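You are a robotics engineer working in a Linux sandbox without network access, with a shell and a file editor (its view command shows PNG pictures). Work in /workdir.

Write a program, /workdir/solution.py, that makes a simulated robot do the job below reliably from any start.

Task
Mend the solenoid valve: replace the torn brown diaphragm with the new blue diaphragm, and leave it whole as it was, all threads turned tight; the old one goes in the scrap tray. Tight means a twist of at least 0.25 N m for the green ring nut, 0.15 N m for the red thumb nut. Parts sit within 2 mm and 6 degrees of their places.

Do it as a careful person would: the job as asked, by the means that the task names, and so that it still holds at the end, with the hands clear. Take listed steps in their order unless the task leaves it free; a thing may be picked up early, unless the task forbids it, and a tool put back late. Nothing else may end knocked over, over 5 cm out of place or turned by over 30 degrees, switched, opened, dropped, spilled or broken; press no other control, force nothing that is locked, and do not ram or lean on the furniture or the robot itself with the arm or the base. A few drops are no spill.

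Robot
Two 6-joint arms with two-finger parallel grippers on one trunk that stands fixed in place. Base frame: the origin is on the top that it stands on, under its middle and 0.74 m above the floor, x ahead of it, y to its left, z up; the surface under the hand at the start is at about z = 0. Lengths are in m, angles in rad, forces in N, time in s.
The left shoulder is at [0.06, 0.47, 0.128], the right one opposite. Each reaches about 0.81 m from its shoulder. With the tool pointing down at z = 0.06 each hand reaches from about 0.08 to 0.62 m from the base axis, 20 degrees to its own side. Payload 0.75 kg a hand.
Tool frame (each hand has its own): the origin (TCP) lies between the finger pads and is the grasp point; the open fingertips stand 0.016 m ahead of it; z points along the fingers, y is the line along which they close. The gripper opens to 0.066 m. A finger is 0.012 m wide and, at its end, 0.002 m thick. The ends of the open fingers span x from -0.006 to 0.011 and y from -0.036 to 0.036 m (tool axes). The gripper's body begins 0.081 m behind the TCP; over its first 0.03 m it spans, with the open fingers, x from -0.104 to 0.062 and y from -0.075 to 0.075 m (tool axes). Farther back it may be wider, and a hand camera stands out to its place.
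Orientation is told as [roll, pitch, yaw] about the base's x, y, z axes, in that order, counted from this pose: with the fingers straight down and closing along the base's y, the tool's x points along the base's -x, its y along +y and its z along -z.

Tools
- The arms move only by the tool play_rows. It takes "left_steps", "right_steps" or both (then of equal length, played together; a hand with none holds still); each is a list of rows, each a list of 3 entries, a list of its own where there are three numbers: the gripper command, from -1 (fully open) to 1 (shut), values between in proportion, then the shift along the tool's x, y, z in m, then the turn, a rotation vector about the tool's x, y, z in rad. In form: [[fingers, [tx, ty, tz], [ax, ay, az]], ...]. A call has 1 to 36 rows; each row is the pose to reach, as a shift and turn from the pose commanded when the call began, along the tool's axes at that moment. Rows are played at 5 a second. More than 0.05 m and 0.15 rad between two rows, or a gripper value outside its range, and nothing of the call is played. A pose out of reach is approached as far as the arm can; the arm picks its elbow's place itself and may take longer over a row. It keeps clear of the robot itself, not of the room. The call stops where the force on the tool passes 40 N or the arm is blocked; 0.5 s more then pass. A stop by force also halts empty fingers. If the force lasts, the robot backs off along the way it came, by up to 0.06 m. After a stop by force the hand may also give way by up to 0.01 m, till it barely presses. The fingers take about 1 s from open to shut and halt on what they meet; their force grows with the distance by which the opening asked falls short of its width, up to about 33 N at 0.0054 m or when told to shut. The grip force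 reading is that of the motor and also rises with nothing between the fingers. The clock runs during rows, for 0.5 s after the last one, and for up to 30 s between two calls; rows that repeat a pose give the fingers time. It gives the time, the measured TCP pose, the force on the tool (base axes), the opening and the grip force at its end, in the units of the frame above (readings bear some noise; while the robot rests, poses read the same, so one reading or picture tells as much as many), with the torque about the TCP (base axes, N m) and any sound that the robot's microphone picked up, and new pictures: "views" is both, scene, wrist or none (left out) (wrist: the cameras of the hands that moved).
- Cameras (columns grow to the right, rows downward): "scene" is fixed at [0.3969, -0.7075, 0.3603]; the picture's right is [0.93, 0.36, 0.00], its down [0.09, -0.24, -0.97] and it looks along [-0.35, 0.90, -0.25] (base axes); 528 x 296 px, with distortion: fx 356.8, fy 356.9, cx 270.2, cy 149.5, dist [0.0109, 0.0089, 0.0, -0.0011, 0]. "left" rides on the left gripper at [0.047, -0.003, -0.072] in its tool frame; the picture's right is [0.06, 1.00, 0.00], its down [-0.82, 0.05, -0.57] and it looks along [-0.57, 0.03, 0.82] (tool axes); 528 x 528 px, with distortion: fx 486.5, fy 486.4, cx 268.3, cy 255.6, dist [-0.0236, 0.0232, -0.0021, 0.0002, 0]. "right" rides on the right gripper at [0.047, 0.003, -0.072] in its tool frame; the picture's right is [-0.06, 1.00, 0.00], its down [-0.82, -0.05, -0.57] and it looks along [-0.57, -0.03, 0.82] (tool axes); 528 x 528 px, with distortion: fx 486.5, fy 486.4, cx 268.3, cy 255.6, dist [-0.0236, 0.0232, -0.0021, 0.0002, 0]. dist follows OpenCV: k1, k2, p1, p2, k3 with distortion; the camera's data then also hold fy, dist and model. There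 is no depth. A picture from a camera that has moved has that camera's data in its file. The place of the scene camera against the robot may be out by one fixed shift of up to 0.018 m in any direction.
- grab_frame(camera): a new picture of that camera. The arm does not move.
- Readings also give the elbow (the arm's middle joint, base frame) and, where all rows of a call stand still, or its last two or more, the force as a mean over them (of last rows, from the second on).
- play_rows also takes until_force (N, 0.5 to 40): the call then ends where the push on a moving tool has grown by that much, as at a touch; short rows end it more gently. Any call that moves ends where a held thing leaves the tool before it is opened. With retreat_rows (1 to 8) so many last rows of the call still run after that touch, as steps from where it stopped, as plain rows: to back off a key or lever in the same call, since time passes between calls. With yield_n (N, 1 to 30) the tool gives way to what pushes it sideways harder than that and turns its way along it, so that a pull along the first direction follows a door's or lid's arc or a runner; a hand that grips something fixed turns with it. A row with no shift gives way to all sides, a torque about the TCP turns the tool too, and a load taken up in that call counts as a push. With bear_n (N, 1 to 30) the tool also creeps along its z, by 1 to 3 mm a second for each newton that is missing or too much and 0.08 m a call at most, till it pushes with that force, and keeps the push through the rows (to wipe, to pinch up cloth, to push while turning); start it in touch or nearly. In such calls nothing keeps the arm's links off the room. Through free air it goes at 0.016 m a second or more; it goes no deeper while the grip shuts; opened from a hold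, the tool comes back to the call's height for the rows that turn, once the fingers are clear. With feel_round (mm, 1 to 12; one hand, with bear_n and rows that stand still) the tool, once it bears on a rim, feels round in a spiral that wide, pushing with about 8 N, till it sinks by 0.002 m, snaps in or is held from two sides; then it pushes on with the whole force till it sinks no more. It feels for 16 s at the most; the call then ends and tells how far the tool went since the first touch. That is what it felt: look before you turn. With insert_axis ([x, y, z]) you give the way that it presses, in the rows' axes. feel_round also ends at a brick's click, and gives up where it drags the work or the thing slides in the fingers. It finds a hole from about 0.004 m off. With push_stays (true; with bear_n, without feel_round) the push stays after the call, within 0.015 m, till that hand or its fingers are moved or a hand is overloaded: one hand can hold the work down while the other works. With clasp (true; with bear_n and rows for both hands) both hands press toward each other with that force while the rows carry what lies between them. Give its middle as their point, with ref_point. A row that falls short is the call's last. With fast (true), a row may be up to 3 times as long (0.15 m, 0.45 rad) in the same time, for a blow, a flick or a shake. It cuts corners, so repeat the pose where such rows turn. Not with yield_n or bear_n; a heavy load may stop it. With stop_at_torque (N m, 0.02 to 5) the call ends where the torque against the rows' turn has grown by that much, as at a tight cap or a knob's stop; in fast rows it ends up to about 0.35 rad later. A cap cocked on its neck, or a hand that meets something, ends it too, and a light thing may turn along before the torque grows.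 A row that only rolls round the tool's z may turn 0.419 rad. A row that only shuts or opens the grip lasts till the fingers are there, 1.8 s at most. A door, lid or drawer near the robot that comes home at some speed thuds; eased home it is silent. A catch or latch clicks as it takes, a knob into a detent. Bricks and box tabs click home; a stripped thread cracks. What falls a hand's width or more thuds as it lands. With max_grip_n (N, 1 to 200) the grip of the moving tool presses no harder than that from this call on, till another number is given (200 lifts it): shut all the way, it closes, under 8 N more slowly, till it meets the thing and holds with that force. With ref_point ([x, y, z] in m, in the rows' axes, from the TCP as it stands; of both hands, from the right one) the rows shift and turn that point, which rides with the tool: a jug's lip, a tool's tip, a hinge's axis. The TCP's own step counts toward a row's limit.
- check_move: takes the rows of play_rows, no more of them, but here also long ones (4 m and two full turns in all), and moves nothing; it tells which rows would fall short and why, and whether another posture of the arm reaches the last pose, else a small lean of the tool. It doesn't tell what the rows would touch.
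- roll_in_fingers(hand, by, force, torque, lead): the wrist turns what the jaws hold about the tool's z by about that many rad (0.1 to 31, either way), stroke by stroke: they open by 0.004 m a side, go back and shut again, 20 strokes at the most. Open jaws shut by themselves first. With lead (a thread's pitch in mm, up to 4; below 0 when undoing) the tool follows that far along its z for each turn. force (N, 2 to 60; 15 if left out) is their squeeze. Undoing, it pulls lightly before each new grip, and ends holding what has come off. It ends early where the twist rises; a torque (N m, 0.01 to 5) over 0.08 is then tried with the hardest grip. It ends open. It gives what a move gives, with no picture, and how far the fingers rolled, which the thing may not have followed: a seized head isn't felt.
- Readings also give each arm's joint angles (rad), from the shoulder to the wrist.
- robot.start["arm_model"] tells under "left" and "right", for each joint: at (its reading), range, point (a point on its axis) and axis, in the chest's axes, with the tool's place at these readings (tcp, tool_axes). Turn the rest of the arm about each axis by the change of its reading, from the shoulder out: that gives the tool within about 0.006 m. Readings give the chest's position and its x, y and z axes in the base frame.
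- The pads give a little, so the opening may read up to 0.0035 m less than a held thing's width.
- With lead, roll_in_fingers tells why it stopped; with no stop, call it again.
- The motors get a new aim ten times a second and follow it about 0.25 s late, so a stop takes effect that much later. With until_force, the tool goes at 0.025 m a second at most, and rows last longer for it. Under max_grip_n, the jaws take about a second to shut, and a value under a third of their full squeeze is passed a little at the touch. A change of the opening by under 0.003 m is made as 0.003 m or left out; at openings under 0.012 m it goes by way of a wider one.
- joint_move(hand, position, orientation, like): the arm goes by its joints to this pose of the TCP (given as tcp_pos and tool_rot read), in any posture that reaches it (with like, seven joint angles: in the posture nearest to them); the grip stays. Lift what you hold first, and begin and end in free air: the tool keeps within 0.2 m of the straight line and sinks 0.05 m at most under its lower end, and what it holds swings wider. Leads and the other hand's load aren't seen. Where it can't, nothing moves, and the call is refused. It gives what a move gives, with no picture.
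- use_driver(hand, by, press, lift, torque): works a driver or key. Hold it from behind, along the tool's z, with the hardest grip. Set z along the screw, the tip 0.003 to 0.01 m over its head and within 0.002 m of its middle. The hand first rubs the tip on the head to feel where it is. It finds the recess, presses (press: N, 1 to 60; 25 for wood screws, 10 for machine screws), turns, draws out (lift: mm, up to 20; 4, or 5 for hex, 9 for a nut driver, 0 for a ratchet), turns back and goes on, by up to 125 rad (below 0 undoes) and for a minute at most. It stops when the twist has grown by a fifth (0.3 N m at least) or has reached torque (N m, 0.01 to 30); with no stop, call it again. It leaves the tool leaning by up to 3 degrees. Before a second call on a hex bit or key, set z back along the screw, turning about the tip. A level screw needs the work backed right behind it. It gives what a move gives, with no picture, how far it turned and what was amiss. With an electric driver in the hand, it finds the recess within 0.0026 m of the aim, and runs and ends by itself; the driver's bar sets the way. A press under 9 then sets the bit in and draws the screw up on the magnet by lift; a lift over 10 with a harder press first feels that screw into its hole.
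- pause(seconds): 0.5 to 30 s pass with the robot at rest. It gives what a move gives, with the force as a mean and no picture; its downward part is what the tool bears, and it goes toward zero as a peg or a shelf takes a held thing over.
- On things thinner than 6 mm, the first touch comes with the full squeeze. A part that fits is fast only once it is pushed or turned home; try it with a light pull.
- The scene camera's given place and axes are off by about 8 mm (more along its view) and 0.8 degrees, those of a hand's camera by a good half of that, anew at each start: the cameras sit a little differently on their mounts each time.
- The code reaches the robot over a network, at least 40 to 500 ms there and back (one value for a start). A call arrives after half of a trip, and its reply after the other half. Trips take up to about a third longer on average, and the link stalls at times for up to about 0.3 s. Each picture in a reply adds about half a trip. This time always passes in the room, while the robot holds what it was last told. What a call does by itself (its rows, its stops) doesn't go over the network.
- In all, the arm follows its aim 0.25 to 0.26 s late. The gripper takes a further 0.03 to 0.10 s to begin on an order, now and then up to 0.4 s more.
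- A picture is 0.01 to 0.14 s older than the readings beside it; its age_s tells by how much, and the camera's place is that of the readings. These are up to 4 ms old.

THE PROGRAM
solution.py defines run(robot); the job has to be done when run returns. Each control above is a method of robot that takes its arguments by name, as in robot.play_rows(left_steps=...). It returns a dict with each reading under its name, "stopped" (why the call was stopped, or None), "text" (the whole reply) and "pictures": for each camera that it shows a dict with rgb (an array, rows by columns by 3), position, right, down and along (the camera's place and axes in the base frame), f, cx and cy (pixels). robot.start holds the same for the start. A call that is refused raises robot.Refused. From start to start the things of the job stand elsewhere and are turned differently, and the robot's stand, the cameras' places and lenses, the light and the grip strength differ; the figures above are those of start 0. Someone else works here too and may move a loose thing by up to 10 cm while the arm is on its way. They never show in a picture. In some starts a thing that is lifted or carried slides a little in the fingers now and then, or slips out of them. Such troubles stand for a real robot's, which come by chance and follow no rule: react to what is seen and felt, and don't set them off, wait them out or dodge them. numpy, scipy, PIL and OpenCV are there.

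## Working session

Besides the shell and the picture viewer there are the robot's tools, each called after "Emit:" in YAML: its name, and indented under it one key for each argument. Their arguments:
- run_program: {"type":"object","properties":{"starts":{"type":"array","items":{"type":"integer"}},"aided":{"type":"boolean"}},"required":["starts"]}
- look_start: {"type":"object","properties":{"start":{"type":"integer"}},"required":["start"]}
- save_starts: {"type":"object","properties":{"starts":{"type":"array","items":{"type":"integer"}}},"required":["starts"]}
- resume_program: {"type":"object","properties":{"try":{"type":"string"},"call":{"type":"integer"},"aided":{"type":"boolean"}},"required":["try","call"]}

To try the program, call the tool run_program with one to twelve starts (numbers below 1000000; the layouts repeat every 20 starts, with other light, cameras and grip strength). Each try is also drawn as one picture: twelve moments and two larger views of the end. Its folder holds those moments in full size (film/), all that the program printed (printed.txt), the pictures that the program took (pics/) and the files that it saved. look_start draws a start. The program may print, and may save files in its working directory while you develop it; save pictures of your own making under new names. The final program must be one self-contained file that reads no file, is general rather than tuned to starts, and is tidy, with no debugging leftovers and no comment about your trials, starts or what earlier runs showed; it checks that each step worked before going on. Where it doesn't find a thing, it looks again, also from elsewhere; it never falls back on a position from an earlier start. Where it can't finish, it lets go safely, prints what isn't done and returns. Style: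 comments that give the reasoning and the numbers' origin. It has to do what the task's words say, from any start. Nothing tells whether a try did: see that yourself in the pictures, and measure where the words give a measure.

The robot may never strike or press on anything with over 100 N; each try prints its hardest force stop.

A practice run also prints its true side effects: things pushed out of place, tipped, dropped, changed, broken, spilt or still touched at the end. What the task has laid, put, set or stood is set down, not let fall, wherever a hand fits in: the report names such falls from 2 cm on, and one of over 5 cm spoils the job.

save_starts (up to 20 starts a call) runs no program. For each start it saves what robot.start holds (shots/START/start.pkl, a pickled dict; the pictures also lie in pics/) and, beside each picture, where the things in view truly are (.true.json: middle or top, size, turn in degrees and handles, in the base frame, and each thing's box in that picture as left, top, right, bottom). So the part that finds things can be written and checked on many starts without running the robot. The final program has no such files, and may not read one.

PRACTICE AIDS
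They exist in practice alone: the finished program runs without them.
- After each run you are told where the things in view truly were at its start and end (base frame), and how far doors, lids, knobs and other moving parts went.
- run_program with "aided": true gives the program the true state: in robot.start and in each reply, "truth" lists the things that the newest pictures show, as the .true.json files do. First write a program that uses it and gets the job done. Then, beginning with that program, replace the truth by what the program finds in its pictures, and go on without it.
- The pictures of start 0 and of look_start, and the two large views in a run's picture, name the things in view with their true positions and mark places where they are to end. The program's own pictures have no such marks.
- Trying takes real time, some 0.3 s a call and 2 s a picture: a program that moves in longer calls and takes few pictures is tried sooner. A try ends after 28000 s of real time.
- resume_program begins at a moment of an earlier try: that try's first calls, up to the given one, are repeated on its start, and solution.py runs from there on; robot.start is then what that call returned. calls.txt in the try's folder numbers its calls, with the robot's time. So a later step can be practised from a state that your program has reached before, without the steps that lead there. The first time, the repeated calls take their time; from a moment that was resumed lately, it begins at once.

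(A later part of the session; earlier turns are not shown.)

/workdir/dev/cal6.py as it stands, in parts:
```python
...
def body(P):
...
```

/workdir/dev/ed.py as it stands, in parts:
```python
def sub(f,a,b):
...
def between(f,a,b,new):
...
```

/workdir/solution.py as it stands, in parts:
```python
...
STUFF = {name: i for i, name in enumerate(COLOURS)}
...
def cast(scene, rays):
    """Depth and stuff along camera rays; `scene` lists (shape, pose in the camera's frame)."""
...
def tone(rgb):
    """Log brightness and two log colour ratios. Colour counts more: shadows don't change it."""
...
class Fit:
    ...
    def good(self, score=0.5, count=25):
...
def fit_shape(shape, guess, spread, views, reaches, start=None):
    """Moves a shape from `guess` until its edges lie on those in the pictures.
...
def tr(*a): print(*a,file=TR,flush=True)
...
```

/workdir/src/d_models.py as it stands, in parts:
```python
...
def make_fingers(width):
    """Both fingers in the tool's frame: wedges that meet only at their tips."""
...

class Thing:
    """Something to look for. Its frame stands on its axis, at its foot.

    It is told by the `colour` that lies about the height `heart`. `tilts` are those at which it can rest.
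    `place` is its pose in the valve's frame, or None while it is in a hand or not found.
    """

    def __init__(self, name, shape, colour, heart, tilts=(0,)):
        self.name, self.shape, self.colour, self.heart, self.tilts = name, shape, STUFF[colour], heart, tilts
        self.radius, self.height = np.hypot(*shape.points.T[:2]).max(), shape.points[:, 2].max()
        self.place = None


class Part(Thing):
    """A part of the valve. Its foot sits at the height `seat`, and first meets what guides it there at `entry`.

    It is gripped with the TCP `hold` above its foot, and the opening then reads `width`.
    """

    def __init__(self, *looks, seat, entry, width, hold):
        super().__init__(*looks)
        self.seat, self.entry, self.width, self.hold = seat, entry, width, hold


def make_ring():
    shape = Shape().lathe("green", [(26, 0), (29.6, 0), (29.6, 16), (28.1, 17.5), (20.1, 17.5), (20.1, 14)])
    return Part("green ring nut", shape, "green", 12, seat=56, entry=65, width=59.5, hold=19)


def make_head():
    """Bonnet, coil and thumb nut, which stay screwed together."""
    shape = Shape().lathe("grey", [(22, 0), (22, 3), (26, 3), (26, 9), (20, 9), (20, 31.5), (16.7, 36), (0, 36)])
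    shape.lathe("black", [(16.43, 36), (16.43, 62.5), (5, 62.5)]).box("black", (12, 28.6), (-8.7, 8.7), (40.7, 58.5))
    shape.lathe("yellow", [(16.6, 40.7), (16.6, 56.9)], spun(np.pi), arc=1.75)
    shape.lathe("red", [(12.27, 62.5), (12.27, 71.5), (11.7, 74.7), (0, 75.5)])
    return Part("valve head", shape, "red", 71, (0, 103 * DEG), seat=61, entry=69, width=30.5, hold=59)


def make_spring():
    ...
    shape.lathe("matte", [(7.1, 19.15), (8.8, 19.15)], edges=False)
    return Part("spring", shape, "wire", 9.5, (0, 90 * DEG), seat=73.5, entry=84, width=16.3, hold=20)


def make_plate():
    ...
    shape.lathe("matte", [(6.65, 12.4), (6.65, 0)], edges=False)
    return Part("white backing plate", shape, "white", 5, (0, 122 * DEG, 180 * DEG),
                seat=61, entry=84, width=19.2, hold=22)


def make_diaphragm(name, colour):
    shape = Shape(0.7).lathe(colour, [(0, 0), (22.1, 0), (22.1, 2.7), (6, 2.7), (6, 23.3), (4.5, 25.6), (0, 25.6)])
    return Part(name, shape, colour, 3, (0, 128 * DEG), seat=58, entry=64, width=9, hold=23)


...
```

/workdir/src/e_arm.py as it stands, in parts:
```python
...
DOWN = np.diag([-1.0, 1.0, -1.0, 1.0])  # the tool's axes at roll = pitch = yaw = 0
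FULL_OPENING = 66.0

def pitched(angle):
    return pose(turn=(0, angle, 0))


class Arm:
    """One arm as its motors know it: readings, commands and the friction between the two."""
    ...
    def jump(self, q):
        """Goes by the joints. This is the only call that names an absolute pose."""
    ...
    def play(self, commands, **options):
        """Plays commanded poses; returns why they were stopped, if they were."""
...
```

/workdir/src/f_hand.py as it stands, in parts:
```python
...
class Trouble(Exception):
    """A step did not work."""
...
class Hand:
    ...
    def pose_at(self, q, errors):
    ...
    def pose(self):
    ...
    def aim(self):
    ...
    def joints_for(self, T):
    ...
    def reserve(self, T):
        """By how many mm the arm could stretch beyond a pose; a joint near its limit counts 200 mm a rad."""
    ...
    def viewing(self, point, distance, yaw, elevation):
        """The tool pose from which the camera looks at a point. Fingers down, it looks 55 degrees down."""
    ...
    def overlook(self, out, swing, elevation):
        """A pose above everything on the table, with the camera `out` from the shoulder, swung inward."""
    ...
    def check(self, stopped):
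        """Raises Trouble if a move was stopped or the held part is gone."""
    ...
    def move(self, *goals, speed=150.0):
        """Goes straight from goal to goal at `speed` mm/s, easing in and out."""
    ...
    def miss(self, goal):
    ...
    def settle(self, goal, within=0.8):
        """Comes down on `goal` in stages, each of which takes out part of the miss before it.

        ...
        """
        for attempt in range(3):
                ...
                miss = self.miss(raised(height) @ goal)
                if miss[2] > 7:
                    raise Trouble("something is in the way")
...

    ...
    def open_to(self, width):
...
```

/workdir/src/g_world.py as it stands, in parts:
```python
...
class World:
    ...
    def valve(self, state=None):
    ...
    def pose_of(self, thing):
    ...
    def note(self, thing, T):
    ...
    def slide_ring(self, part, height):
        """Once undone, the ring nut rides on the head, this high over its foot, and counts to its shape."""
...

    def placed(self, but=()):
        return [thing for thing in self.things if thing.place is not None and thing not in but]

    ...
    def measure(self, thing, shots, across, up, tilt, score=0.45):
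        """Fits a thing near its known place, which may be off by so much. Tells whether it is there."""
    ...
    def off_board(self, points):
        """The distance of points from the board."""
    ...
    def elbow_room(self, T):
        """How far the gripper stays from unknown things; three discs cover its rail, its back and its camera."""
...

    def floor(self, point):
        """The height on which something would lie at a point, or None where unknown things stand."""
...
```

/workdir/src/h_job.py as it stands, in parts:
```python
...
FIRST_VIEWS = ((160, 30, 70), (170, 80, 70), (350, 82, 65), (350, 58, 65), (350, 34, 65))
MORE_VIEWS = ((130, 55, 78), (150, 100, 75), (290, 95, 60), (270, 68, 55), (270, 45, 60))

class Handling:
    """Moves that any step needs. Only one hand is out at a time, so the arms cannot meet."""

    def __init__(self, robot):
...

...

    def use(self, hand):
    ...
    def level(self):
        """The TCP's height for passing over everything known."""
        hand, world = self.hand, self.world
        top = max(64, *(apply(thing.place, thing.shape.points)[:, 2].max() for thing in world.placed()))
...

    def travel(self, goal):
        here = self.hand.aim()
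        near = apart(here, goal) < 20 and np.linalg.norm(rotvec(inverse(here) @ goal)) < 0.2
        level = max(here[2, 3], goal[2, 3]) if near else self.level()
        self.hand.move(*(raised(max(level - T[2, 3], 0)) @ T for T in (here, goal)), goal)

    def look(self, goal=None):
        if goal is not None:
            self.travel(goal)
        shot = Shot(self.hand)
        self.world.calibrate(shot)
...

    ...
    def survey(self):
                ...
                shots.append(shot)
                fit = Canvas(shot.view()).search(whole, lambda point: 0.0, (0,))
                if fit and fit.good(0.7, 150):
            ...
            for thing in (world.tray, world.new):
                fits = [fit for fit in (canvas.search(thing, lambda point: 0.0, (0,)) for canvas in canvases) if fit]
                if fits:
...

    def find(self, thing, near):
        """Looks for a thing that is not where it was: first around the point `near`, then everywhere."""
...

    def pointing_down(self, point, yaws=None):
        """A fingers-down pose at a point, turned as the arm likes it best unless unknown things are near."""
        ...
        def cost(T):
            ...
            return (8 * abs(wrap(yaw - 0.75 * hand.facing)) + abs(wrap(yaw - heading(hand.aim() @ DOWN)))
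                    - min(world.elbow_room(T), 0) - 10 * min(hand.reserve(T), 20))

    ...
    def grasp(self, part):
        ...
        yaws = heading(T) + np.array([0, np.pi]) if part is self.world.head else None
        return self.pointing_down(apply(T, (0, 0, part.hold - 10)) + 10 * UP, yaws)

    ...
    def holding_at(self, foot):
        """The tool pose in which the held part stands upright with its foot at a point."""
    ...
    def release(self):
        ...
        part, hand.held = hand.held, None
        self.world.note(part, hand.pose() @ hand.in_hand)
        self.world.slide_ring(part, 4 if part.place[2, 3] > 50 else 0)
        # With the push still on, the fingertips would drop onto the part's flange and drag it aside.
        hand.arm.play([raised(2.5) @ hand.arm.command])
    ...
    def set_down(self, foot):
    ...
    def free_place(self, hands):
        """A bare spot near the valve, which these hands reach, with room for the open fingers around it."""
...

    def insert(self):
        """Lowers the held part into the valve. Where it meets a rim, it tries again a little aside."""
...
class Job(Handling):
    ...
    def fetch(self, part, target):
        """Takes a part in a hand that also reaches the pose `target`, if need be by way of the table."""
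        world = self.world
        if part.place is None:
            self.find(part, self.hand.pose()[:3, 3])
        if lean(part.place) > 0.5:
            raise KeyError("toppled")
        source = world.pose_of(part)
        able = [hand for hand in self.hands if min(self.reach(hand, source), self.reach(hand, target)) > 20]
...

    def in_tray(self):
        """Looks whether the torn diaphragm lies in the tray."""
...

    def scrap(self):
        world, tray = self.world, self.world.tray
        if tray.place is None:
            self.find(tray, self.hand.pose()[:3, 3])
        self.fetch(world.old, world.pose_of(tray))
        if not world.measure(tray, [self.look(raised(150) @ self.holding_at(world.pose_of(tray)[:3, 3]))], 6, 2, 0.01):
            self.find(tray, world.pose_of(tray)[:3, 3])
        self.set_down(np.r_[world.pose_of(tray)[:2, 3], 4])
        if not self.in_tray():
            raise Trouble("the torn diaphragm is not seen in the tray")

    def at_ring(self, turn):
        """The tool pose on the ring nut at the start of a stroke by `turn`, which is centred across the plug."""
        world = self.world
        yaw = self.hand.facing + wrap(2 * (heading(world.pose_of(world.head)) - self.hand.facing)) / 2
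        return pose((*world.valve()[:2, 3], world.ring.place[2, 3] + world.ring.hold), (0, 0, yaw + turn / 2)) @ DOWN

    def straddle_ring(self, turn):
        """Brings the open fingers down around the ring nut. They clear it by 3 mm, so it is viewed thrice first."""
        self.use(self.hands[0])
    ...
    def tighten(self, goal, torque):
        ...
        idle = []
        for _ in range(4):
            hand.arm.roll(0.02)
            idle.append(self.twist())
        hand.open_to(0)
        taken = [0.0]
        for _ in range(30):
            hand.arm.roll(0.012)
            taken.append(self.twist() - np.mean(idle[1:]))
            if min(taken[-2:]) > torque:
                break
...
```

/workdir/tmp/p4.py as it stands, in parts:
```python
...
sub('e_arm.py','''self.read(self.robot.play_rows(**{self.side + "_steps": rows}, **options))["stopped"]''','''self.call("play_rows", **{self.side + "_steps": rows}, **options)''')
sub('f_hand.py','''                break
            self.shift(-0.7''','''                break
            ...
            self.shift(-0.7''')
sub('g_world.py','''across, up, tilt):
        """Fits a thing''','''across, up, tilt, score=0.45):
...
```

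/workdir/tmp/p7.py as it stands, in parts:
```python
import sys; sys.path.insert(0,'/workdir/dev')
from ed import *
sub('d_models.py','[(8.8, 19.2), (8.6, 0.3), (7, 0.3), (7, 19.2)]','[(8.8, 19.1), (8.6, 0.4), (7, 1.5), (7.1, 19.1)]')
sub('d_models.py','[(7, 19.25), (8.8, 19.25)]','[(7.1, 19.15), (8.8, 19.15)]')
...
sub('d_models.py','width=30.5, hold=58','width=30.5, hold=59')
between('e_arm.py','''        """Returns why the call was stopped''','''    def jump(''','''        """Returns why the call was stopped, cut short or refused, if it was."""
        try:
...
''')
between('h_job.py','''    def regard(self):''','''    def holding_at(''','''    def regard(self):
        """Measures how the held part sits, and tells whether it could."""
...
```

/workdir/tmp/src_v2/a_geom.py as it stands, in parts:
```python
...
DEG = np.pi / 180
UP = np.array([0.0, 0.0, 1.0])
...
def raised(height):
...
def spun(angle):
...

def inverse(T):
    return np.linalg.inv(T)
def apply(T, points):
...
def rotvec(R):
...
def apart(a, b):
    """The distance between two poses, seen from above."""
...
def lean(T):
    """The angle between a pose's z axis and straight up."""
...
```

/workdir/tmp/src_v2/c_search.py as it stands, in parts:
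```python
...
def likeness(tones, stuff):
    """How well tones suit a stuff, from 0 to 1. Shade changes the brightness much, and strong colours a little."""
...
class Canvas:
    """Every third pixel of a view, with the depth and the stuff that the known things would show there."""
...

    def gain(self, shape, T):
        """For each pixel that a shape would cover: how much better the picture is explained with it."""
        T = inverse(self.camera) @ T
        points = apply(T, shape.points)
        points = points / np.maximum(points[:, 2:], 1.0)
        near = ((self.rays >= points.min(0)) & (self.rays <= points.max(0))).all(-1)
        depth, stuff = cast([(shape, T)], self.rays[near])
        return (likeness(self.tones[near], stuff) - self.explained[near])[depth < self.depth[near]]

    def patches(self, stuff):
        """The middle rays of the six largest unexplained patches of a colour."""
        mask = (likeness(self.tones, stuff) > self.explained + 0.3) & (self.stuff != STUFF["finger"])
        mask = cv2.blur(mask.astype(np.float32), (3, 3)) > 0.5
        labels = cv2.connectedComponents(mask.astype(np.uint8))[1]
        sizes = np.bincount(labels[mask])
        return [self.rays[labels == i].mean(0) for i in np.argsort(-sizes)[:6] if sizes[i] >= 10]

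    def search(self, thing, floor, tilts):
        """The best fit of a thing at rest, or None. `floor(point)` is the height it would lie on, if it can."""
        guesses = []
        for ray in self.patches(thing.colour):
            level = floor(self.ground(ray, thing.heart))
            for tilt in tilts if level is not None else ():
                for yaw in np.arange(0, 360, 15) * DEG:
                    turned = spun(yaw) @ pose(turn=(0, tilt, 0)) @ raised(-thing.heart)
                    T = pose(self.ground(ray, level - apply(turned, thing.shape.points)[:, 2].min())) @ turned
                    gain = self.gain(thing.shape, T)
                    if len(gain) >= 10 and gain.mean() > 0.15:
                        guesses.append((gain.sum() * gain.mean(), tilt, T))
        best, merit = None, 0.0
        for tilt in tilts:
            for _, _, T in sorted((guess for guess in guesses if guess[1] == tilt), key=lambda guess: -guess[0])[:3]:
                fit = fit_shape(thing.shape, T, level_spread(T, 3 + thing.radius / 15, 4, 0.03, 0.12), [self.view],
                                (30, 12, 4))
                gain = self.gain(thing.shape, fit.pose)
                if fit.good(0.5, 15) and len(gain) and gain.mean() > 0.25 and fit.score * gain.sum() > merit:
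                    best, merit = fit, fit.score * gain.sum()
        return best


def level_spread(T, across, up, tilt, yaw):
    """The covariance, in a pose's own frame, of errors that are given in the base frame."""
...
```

```bash
cd /workdir; N=14 W=130 ./sm 039 | grep -v "^END\|is mended"; python3 dev/slides.py 039; grep -h "PRINT tight" runs/039*/trace.txt | sed 's/.*\] \[/[/' | tr -s ' ' | paste - - | cut -c1-200
```

```text
## 039_start120
PRINT Trouble: the fingers missed the spring
285  measure spring False #88 0.00/118 261.1 -113.3 0.5 yaw 90 lean 0.8 TRUE 209 -176 foot 0 yaw 93 tilt 0
PRINT Trouble: the spring had moved
294  found spring 209.1 -175.1 -0.9 yaw 0 lean 1.4 TRUE 209 -176 foot 0 yaw 93 tilt 0
## 039_start121
PRINT Trouble: something is in the way
## 039_start122
PRINT Trouble: the spring does not sit right
## 039_start123
## 039_start124
PRINT Trouble: the fingers missed the spring
343  measure spring False #97 0.00/106 187.3 142.8 -0.9 yaw -91 lean 0.1 TRUE 222 195 foot 0 yaw -75 tilt 0
PRINT Trouble: the spring had moved
348  found spring 222.2 195.8 1.7 yaw -0 lean 0.7 TRUE 222 195 foot 0 yaw -75 tilt 0
## 039_start125
## 039_start126
## 039_start127
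## 039_start128
STOPPED 326 stopped in row 5 (left hand): the held thing left the tool
PRINT Trouble: the valve head slipped out of the fingers
332  found valve head 189.5 52.5 2.1 yaw -88 lean 2.6 TRUE 189 55 foot 0 yaw -88 tilt 0
## 039_start130
200  measure torn brown diaphragm False #66 0.00/168 139.5 -12.8 0.1 yaw -90 lean 0.2 TRUE 178 -63 foot 0 yaw -85 tilt 0
PRINT Trouble: the torn brown diaphragm had moved
205  found torn brown diaphragm 178.2 -62.6 0.8 yaw 0 lean 0.2 TRUE 178 -63 foot 0 yaw -85 tilt 0
## 039_start137
## 039_start138
264  measure white backing plate False #82 0.00/206 407.4 212.4 -0.8 yaw -90 lean 0.2 TRUE 351 251 foot 0 yaw -81 tilt 0
PRINT Trouble: the white backing plate had moved
269  found white backing plate 350.0 250.5 -2.0 yaw 31 lean 0.2 TRUE 351 252 foot 0 yaw -81 tilt 0
120 
121 
122 
123 
124 to#65 SLID 3; he#113 SLID -4
125 
126 
127 pl#57 SLID -4; to#63 SLID -4
128 to#65 SLID 2; ne#79 SLID 2
130 to#71 SLID 2
137 sp#94 SLID -4; sp#98 SLID -4
138 
[0. 0.14 0.27 0.38 0.4 0.5 0.5 ]	[0. 0.19 0.33 0.35]
[0. 0.21 0.32 0.35 0.33 0.33 0.48 0.51]	[0. 0.19 0.33 0.28]
[0. 0.03 0.29 0.44 0.48 0.47]	[0. 0.22 0.37 0.33]
[0. 0.17 0.33 0.45 0.5 0.54]	[0. 0.31 0.32]
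[0. 0.11 0.33 0.44 0.51 0.53]	[0. 0.2 0.35 0.35]
[ 0. -0.01 0.27 0.38 0.44 0.5 0.49]	[0. 0.07 0.3 0.29]
[0. 0.25 0.43 0.5 0.52]	[0. 0.16 0.3 0.33]
[0. 0.22 0.33 0.28 0.36 0.37 0.55 0.46]	[0. 0.12 0.2 0.32 0.4 ]
[0. 0.16 0.36 0.51 0.51]	[0. 0.18 0.29 0.31]
[0. 0.22 0.35 0.43 0.44 0.54 0.61]	[0. 0.16 0.32 0.31]
[0. 0.17 0.32 0.46 0.48]	[0. 0.1 0.2 0.35 0.37]
[0. 0.18 0.25 0.23 0.39 0.45 0.48 0.48]	[0. 0.1 0.33 0.28]
```

```bash
cd /workdir; grep -B5 -A6 "in the way" runs/039_start121/trace.txt | cut -c1-150; grep -B5 "not sit" runs/039_start122/trace.txt | grep -v " cal "| cut -c1-150; grep -h "measure spring" runs/039*/trace.txt | grep "foot 7" | awk '{printf "%s:%s ",$6,$9}'; echo; grep -h regard runs/039*/trace.txt | grep "w 1[56]" | awk '{printf "%s|%s ",$4,$NF}'
```

```text
322  measure valve head True #95 0.84/346 138.9 82.4 -0.6 yaw -90 lean 0.3 TRUE 138 83 foot 0 yaw -90 tilt 0
332  settle [-0.2  0.6  0.8]
334 == insert t 467.5 left cpu 39
336   cal left  #96 0.83/70 [-0.1  0.2 -0.3] [ 0.   0.  -0.1] valve [244.   -3.7]
336  regard #97 0.79/353 [-0.4  0.  60.3] [-0. -0.] w 30.8 247.3 2.2 107.5 yaw -90 lean 0.3 TRUE 247 2 foot 108 yaw -90 tilt 1 True 0.80
PRINT Trouble: something is in the way
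338 == set_down [135.  80.   0.] t 474.3 left cpu 39
340   cal left  #98 0.94/113 [-0.1 -0.4  0.4] [ 0.1  0.2 -0. ] valve [243.9  -3.7]
340  regard #99 0.81/356 [-0.4  0.  60.3] [-0.  0.] w 30.8 142.3 82.6 34.9 yaw -90 lean 0.1 TRUE 141 83 foot 36 yaw -90 tilt 0 True 0.81
343  press True [ 0.1  1.  -0.7] [1.0, -3.1, 5.3] TRUE 140 84 foot 0 yaw -90 tilt 0
348 == fit_in valve head t 487.7 left cpu 40
348 == pick valve head t 487.7 left cpu 40
307  regard #97 0.98/88 [ 0.3 -0.2 18.4] [-1.1 -0.2] w 16.0 200.1 49.6 88.6 yaw -90 lean 0.5 TRUE 200 50 foot 89 yaw -88 tilt 1 True 0.99
311  press True [ 0.  -1.1 -2.4] [0.6, -4.7, 8.3] TRUE 201 49 foot 74 yaw -88 tilt 0
319  measure spring True #100 0.93/119 200.3 49.9 75.3 yaw -91 lean 1.8 TRUE 201 49 foot 74 yaw -88 tilt 0
PRINT Trouble: the spring does not sit right
0.82/61:73.6 0.89/118:75.0 1.00/61:73.7 0.93/119:74.3 0.97/60:73.6 0.93/119:75.3 0.95/61:74.8 0.88/124:74.5 1.00/54:73.5 0.94/108:74.9 0.97/58:73.7 0.91/118:74.9 0.98/57:73.5 0.89/116:74.5 0.89/63:73.6 0.92/123:74.8 0.98/62:73.8 0.87/124:75.1 1.00/60:73.5 0.97/125:75.1 0.98/62:73.6 0.95/126:75.1 0.98/60:73.5 0.95/108:74.4 1.00/59:73.7 0.95/122:74.6 
0.97/118|0.98 0.98/90|0.99 0.96/82|0.96 0.78/120|0.86 0.87/97|0.90 1.00/80|1.00 0.90/120|0.92 0.89/100|0.99 0.99/95|0.99 0.98/88|0.99 0.86/95|0.86 0.83/86|0.87 0.89/107|0.88 0.92/90|0.93 0.92/73|1.00 0.94/78|0.99 0.89/114|0.92 0.87/83|0.89 0.95/78|0.92 0.90/122|0.98 0.88/99|0.90 0.88/99|0.88 0.95/118|0.97 0.96/91|0.97 0.91/82|0.92 0.69/121|0.81 0.69/107|0.88 0.86/110|0.86 0.90/104|0.91 0.80/126|0.85 0.81/102|0.84 0.85/79|0.86 0.84/110|0.85 0.87/89|0.87 0.92/75|0.97 0.91/116|0.96 0.96/94|0.95 0.88/78|0.88 0.90/77|0.90 0.81/116|0.82 0.81/97|0.86 1.00/81|1.00 
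```

```bash
cd /workdir; cp -r src tmp/src_v3; cat > tmp/p8.py <<'E'
import sys; sys.path.insert(0,'/workdir/dev')
from ed import *
sub('f_hand.py','if miss[2] > 7:','if miss[2] > 6 + height / 3:')
sub('e_arm.py','''def pitched(angle):
    return pose(turn=(0, angle, 0))


''','')
sub('a_geom.py','''def inverse(T):''','''def pitched(angle):
    return pose(turn=(0, angle, 0))


def inverse(T):''')
between('d_models.py','class Thing:','def make_ring','''class Thing:
    """Something to look for. Its frame stands on its axis, at its foot.

    It is told by the `colour` that lies about the height `heart`. `place` is its pose in the valve's frame,
    or None while it is in a hand or not found.
    """

    def __init__(self, name, shape, colour, heart):
        self.name, self.shape, self.colour, self.heart = name, shape, STUFF[colour], heart
        self.radius, self.height = np.hypot(*shape.points.T[:2]).max(), shape.points[:, 2].max()
        self.place, self.fallen = None, []


class Part(Thing):
    """A part of the valve. Its foot sits at the height `seat`, and first meets what guides it there at `entry`.

    It is gripped with the TCP `hold` above its foot, and the opening then reads `width`. After a fall it
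    may lie at one of the (tilt, roll) in `fallen`; from the tilt `rights` it drops back on its foot.
    """

    def __init__(self, *looks, seat, entry, width, hold, fallen=(), rights=0):
        super().__init__(*looks)
        self.seat, self.entry, self.width, self.hold, self.rights = seat, entry, width, hold, rights * DEG
        self.fallen = [pitched(tilt * DEG) @ spun(roll * DEG) for tilt, roll in fallen]


''')
sub('d_models.py','''"red", 71, (0, 103 * DEG), seat=61, entry=69, width=30.5, hold=59)''','''"red", 70, seat=61, entry=69, width=30.5, hold=59,
                fallen=[(20, 0), (107, 60), (107, 140), (107, 220), (107, 300)], rights=8)''')
sub('d_models.py','''9.5, (0, 90 * DEG), seat=73.5, entry=84, width=16.3, hold=20)''','''9.5, seat=74.2, entry=84, width=16.3, hold=20, rights=3)''')
sub('d_models.py','''"white", 5, (0, 122 * DEG, 180 * DEG),
                seat=61, entry=84, width=19.2, hold=22)''','''"white", 1.5, seat=61, entry=84, width=19.2, hold=22,
                fallen=[(30, 0), (70, 0), (122, 0), (180, 0)], rights=58)''')
sub('d_models.py','''colour, 3, (0, 128 * DEG), seat=58, entry=64, width=9, hold=23)''','''colour, 1.5, seat=58, entry=64, width=9, hold=23,
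                fallen=[(25, 0), (65, 0), (128, 0)], rights=42)''')
between('c_search.py','''    def gain(self''','''def level_spread''','''    def gain(self, shape, T):
        """How much better the picture is explained with a shape in it: the sum and the mean over its pixels."""
        T = inverse(self.camera) @ T
        points = apply(T, shape.points)
        points = points / np.maximum(points[:, 2:], 1.0)
        near = ((self.rays >= points.min(0) - 0.02) & (self.rays <= points.max(0) + 0.02)).all(-1)
        depth, stuff = cast([(shape, T)], self.rays[near])
        covered = depth < self.depth[near]
        gain = (likeness(self.tones[near], stuff) - self.explained[near])[covered]
        # A real thing has the table or known things around it; the leaflet's pictures of the parts have not.
        if len(gain) < 10 or covered.all() or self.explained[near][~covered].mean() < 0.3:
            return 0.0, 0.0
        return gain.sum(), gain.mean()

    def search(self, thing, floor=lambda point: 0.0, turns=(np.eye(4),), sway=0.03):
        """The best fit of a thing at rest, or None.

        `floor(point)` is the height it would lie on. It is turned about the upright from one of `turns`,
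        give or take `sway`.
        """
        unexplained = (likeness(self.tones, thing.colour) > self.explained + 0.3) & (self.stuff != STUFF["finger"])
        rays = [self.rays[patch].mean(0) for patch in patches(unexplained)[:6]]
        best, merit = None, 0.0
        for turn in turns:
            turn = turn @ raised(-thing.heart)
            low = apply(turn, thing.shape.points)[:, 2].min()
            hearts = [self.ground(ray, floor(self.ground(ray, -low)) - low) for ray in rays]
            poses = [pose(heart, (0, 0, yaw * DEG)) @ turn for heart in hearts for yaw in range(0, 360, 15)]
            guesses = [(*self.gain(thing.shape, T), T) for T in poses]
            for _, _, T in sorted((g for g in guesses if g[1] > 0.15), key=lambda g: -g[0] * g[1])[:3]:
                fit = fit_shape(thing.shape, T, level_spread(T, 3 + thing.radius / 15, 4, sway, 0.12), [self.view],
                                (30, 12, 4))
                total, mean = self.gain(thing.shape, fit.pose)
                if fit.good(0.5, 15) and mean > 0.25 and fit.score * total > merit:
                    best, merit = fit, fit.score * total
        return best

    def lying_spring(self, floor):
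        """A spring on its side has no outline to fit. It is a lone patch of stripes that run across its axis."""
        picture = self.view[0]
        down, right = np.gradient(tone(picture.rgb)[..., 0])
        stripes = (right + 1j * down) ** 2
        rough = cv2.blur(abs(stripes), (7, 7))[1::3, 1::3] > 0.07 ** 2
        ground = np.isin(self.stuff, [STUFF["table"], STUFF["wood"], STUFF["rim"]]).astype(np.uint8)
        for patch in patches(rough & (cv2.erode(ground, np.ones((5, 5))) > 0)):
            ray = self.rays[patch].mean(0)
            height = floor(self.ground(ray, 9)) + 8.7
            middle, grain = self.ground(ray, height), stripes[1::3, 1::3][patch]
            size = np.sqrt(patch.sum()) * 3 * apply(inverse(self.camera), middle)[2] / picture.focal[0]
            around = (cv2.dilate(patch.astype(np.uint8), np.ones((9, 9))) > 0) & ~patch
            if 15 < size < 28 and abs(grain.sum()) > 0.3 * abs(grain).sum() and self.explained[around].mean() > 0.5:
                angle = np.angle(grain.sum()) / 2
                x, y, _ = self.ground(ray + 0.01 * np.array([np.cos(angle), np.sin(angle), 0]), height) - middle
                return pose(middle, (0, 0, np.arctan2(y, x))) @ pitched(np.pi / 2) @ raised(-9.5)
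        return None


def patches(mask):
    """The connected patches of a mask, the largest first, without specks."""
    mask = cv2.blur(mask.astype(np.float32), (3, 3)) > 0.5
    labels = cv2.connectedComponents(mask.astype(np.uint8))[1]
    sizes = np.bincount(labels[mask])
    return [labels == i for i in np.argsort(-sizes) if sizes[i] >= 10]


''')
between('g_world.py','''    def floor(self''',None,'''    def buried(self, points, but):
        """How many of the points lie inside or under known things, found by casting rays from far above."""
        eye = points.mean(0) + 5000 * UP
        scene = [(self.bench, self.valve()), *((thing.shape, self.pose_of(thing)) for thing in self.placed(but))]
        return (cast([(shape, pose(-eye) @ T) for shape, T in scene], points - eye)[0] < 1).sum()

    def in_tray(self, point):
        return self.tray.place is not None and abs(apply(inverse(self.pose_of(self.tray)), point)[:2]).max() < 50

    def floor(self, point):
        """The height on which something would lie at a point."""
        return 4.0 if self.in_tray(point) else 12.0 if self.off_board(point) == 0 else 0.0

    def spot(self, thing, shot):
        """The pose of a thing anywhere in a shot, standing or fallen, or None."""
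        canvas = Canvas(shot.view(self.scene(shot, [thing])))
        fit = canvas.search(thing, self.floor)
        if fit and fit.good(0.75):
            return fit.pose
        if thing is self.spring:
            return canvas.lying_spring(self.floor)
        fits = [fit for fit in (fit, canvas.search(thing, self.floor, thing.fallen, 0.2)) if fit]
        return max(fits, key=lambda fit: fit.score).pose if fits else None
''')
sub('g_world.py','''    def placed(self''','''    def rest(self, thing, T):
        """Notes where a thing has come to rest. The ring nut sinks to the head's foot only on a flat floor."""
        self.note(thing, T)
        self.slide_ring(thing, 4 if T[2, 3] > 20 else 0)

    def placed(self''')
sub('h_job.py','''        self.world.note(part, hand.pose() @ hand.in_hand)
        self.world.slide_ring(part, 4 if part.place[2, 3] > 50 else 0)
''','''        self.world.rest(part, hand.pose() @ hand.in_hand)
''')
sub('h_job.py','search(whole, lambda point: 0.0, (0,))','search(whole)')
sub('h_job.py','search(thing, lambda point: 0.0, (0,))','search(thing)')
between('h_job.py','''    def travel(self''','''    def look(''','''    def travel(self, goal):
        """Goes up, across and down. Halfway the wrist is as its joints would be, so it turns the right way round."""
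        hand, here = self.hand, self.hand.aim()
        near = apart(here, goal) < 20 and np.linalg.norm(rotvec(inverse(here) @ goal)) < 0.2
        level = max(here[2, 3], goal[2, 3]) if near else self.level()
        first, last = (raised(max(level - T[2, 3], 0)) @ T for T in (here, goal))
        halfway = hand.pose_at((hand.joints_for(first) + hand.joints_for(last)) / 2, hand.errors)
        hand.move(first, pose((first + last)[:3, 3] / 2, halfway[:3, :3]), last, goal)

''')
between('h_job.py','''    def find(self''','''    def pointing_down(''','''    def view_from_above(self, point, distance, swing=0.0):
        """A picture of a point, by the hand that is out unless only the other one gets there."""
        views = [(hand, hand.viewing(point, distance, hand.facing + swing + turn, 65 * DEG), abs(turn))
                 for hand in ([self.hand] if self.hand.held else self.world.hands) for turn in (0, 0.5, -0.5, 1, -1)]
        hand, T, _ = min(views, key=lambda view: self.drawback(*view[:2]) + 20 * view[2] + 60 * (view[0] is not self.hand))
        self.use(hand)
        return self.look(raised(max(self.level() - T[2, 3], 0)) @ T)

    def search_around(self, point):
        """Pictures, taken as they are asked for: first around a point, then of the whole table."""
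        for swing in (0, 1.1, -1.1):
            yield self.view_from_above(np.r_[point[:2], 0], 320, swing)
        for hand in [self.hand] if self.hand.held else self.world.hands:
            for view in FIRST_VIEWS + MORE_VIEWS:
                self.use(hand)
                yield self.look(hand.overlook(*view))

    def find(self, thing):
        """Looks for a thing that has been lost. What shows in a picture is checked in a closer one."""
        world, near = self.world, self.hand.pose()
        world.slide_ring(thing, 4)
        if thing is not world.tray and apart(near, world.valve()) < 60:
            thing.place = raised((thing.seat + thing.entry) / 2)
            shots = [self.view_from_above(world.pose_of(thing)[:3, 3], 230, swing) for swing in (0.7, -0.7)]
            if world.measure(thing, shots, 3, 8, 0.15, score=0.65):
                return
            thing.place = None
        for shot in self.search_around(near[:3, 3]):
            T = world.spot(thing, shot)
            for swing in (0, 1.1, -1.1) if T is not None else ():
                closer = world.spot(thing, self.view_from_above(apply(T, (0, 0, thing.heart)), 200, swing))
                if closer is not None:
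                    return world.rest(thing, closer)
        raise Trouble(f"the {thing.name} is not to be found")

    def drawback(self, hand, T, part=None):
        """How bad a tool pose is: near unknown things, at the end of the reach, or in things other than `part`."""
        return (max(-self.world.elbow_room(T), 0) + 10 * max(20 - hand.reserve(T), 0)
                + 3 * self.world.buried(apply(T, GRIPPER), [part]))

''')
between('h_job.py','''    def pointing_down(''','''        hand, world = self.hand''','''    def pointing_down(self, point, yaws=None, part=None):
        """A fingers-down pose at a point, turned as the arm likes it best unless something is in the way."""
''')
sub('h_job.py','''                    - min(world.elbow_room(T), 0) - 10 * min(hand.reserve(T), 20))''','''                    + self.drawback(hand, T, part))''')
sub('h_job.py','''+ 10 * UP, yaws)''','''+ 10 * UP, yaws, part)''')
sub('h_job.py','''

class Handling:''','''
# Points on the open fingers, and on the face of the gripper's body.
GRIPPER = np.vstack([make_fingers(FULL_OPENING).points[::8], make_fingers(40).points[::8],
                     [(x, y, -81) for x in np.linspace(-104, 62, 9) for y in np.linspace(-75, 75, 9)]])


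class Handling:''')
sub('h_job.py','''    def insert(self):''','''    def stand_up(self, part):
        """Grips a fallen part across its axis with the hand leaning toward its top, and leans over the other way.

        The gripper's body clears the table at 38 degrees to its back, and at 48 to the camera's side. Where there
        is no room to lean, the part is only moved, to lie where there is. Either way it has to be found anew.
        """
        world = self.world

        def leaning(point, yaw, side, angle):
            return pose(point, (0, 0, yaw)) @ pitched(angle) @ spun(side) @ DOWN @ pose((-3, 0, -11))

        T, circle = world.pose_of(part), np.arange(0, 360, 20) * DEG
        heart, tilt = apply(T, (0, 0, part.heart)), lean(T)
        yaws = [np.arctan2(T[1, 2], T[0, 2])] if tilt < 165 * DEG else circle
        grips = [(hand, yaw, side, min(angle * DEG, tilt)) for hand in world.hands for yaw in yaws
                 for side, angle in ((0, 38), (np.pi, 48), (0, 0), (np.pi, 0))]
        hand, yaw, side, angle = min(grips, key=lambda grip: self.drawback(grip[0], leaning(heart, *grip[1:]), part)
                                     + (grip[0] is not self.hand) + grip[2] / 2 + 8 * (grip[3] == 0))
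        self.use(hand)
        self.travel(leaning(heart + 70 * UP, yaw, side, 0))
        hand.open_to(2 * part.radius + 22)
        hand.settle(leaning(heart, yaw, side, angle), 1.2)
        hand.open_to(0)
        hand.held, hand.in_hand, part.place = part, inverse(hand.pose()) @ T, None
        hand.move(raised(30) @ hand.aim(), leaning(heart + 70 * UP, yaw, side, 0), speed=60.0)

        place = self.free_place([hand]) + part.heart * UP
        back = -max(tilt - angle - part.rights, 0) if angle else 0
        yaw = min(circle, key=lambda yaw: self.drawback(hand, leaning(place, yaw, side, back or 38 * DEG))
                  - 0.01 * hand.reserve(leaning(place, yaw, side, back or 38 * DEG)))
        goal = leaning(place, yaw, side, back)
        lowest = min(apply(goal @ hand.in_hand, part.shape.points)[:, 2].min(), apply(goal, GRIPPER)[:, 2].min() - 2)
        self.travel(leaning(place + (50 - lowest) * UP, yaw, side, 0))
        hand.settle(raised(-lowest) @ goal, 1.2)
        self.release()
        hand.move(leaning(place + (80 - lowest) * UP, yaw, side, 0))
        part.place = None

    def insert(self):''')
between('h_job.py','''        if part.place is None:
            self.find(part, self''','''        source = world''','''        for _ in range(4):
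            if part.place is None:
                self.find(part)
            if lean(part.place) < 15 * DEG:
                break
            self.stand_up(part)
        else:
            raise Trouble(f"the {part.name} does not stay standing")
''')
between('h_job.py','''    def in_tray(self):''','''    def at_ring(''','''    def scrap(self):
        world, tray, old = self.world, self.world.tray, self.world.old
        for thing in (tray, old):
            if thing.place is None:
                self.find(thing)
        if not world.in_tray(world.pose_of(old)[:3, 3]):
            self.fetch(old, world.pose_of(tray))
            if not world.measure(tray, [self.look(raised(150) @ self.holding_at(world.pose_of(tray)[:3, 3]))], 6, 2, 0.01):
                tray.place = None
                self.find(tray)
            self.set_down(np.r_[world.pose_of(tray)[:2, 3], 4])
        shot = self.view_from_above(world.pose_of(tray)[:3, 3], 250)
        for thing in (tray, old):
            if not world.measure(thing, [shot], 5, 2, 0.01):
                thing.place = None
        if old.place is None or not world.in_tray(world.pose_of(old)[:3, 3]):
            raise Trouble("the torn diaphragm is not seen in the tray")

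''')
E
python3 tmp/p8.py && ./mk && echo ok; cat > dev/drop.py <<'E'
# dev: self-made slips. DROPS: {part word: [(nth pick, fraction of the travel, extra height)]}
def add_drops(DROPS):
    cnt={}; pend=[None]; op=Handling.pick; ot=Handling.travel
    def pick(J,part):
        op(J,part); k=[w for w in DROPS if w in part.name]; cnt[part.name]=cnt.get(part.name,0)+1
        pend[0]=[d for d in DROPS[k[0]] if d[0]==cnt[part.name]] if k else None
    def travel(J,goal):
        if pend[0] and J.hand.held:
            _,fr,tilt=pend[0][0]; pend[0]=None; h=J.hand; a=h.aim(); p=a[:3,3]+fr*(goal-a)[:3,3]; p[2]=J.level()
            ot(J,pose(p,a[:3,:3])@pitched(tilt*DEG)); w=h.arm.width; tr('PRINT drop',h.held.name)
            if tilt: h.arm.grip=1-2*(w+12)/66; h.arm.play([h.arm.command@pitched(np.sign(tilt)*x) for x in (0.0,0.15,0.3)],fast=True); h.arm.jump(h.arm.joints)
            else: h.open_to(w+12)
            h.open_to(0); h.check(None)
        ot(J,goal)
    Handling.pick=pick; Handling.travel=travel
E
cat > mkd <<'E'
#!/bin/bash
# mkd run state first last 'DROPS'
cd /workdir; ./mk $1 $2 $3 $4; cat dev/drop.py >> solution.py; echo "add_drops($5)" >> solution.py
E
chmod +x mkd; grep "== \(park\|scrap\|fit_in\)" runs/039_start123/trace.txt | cut -c1-50
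```

```text
ok
128 == park valve head t 230.2 left cpu 31
149 == park spring t 264.0 left cpu 32
170 == park white backing plate t 299.9 left cpu 3
196 == scrap t 344.1 left cpu 34
221 == fit_in new blue diaphragm t 389.8 right cpu
256 == fit_in white backing plate t 450.0 left cpu
287 == fit_in spring t 502.1 left cpu 38
327 == fit_in valve head t 566.0 left cpu 40
```

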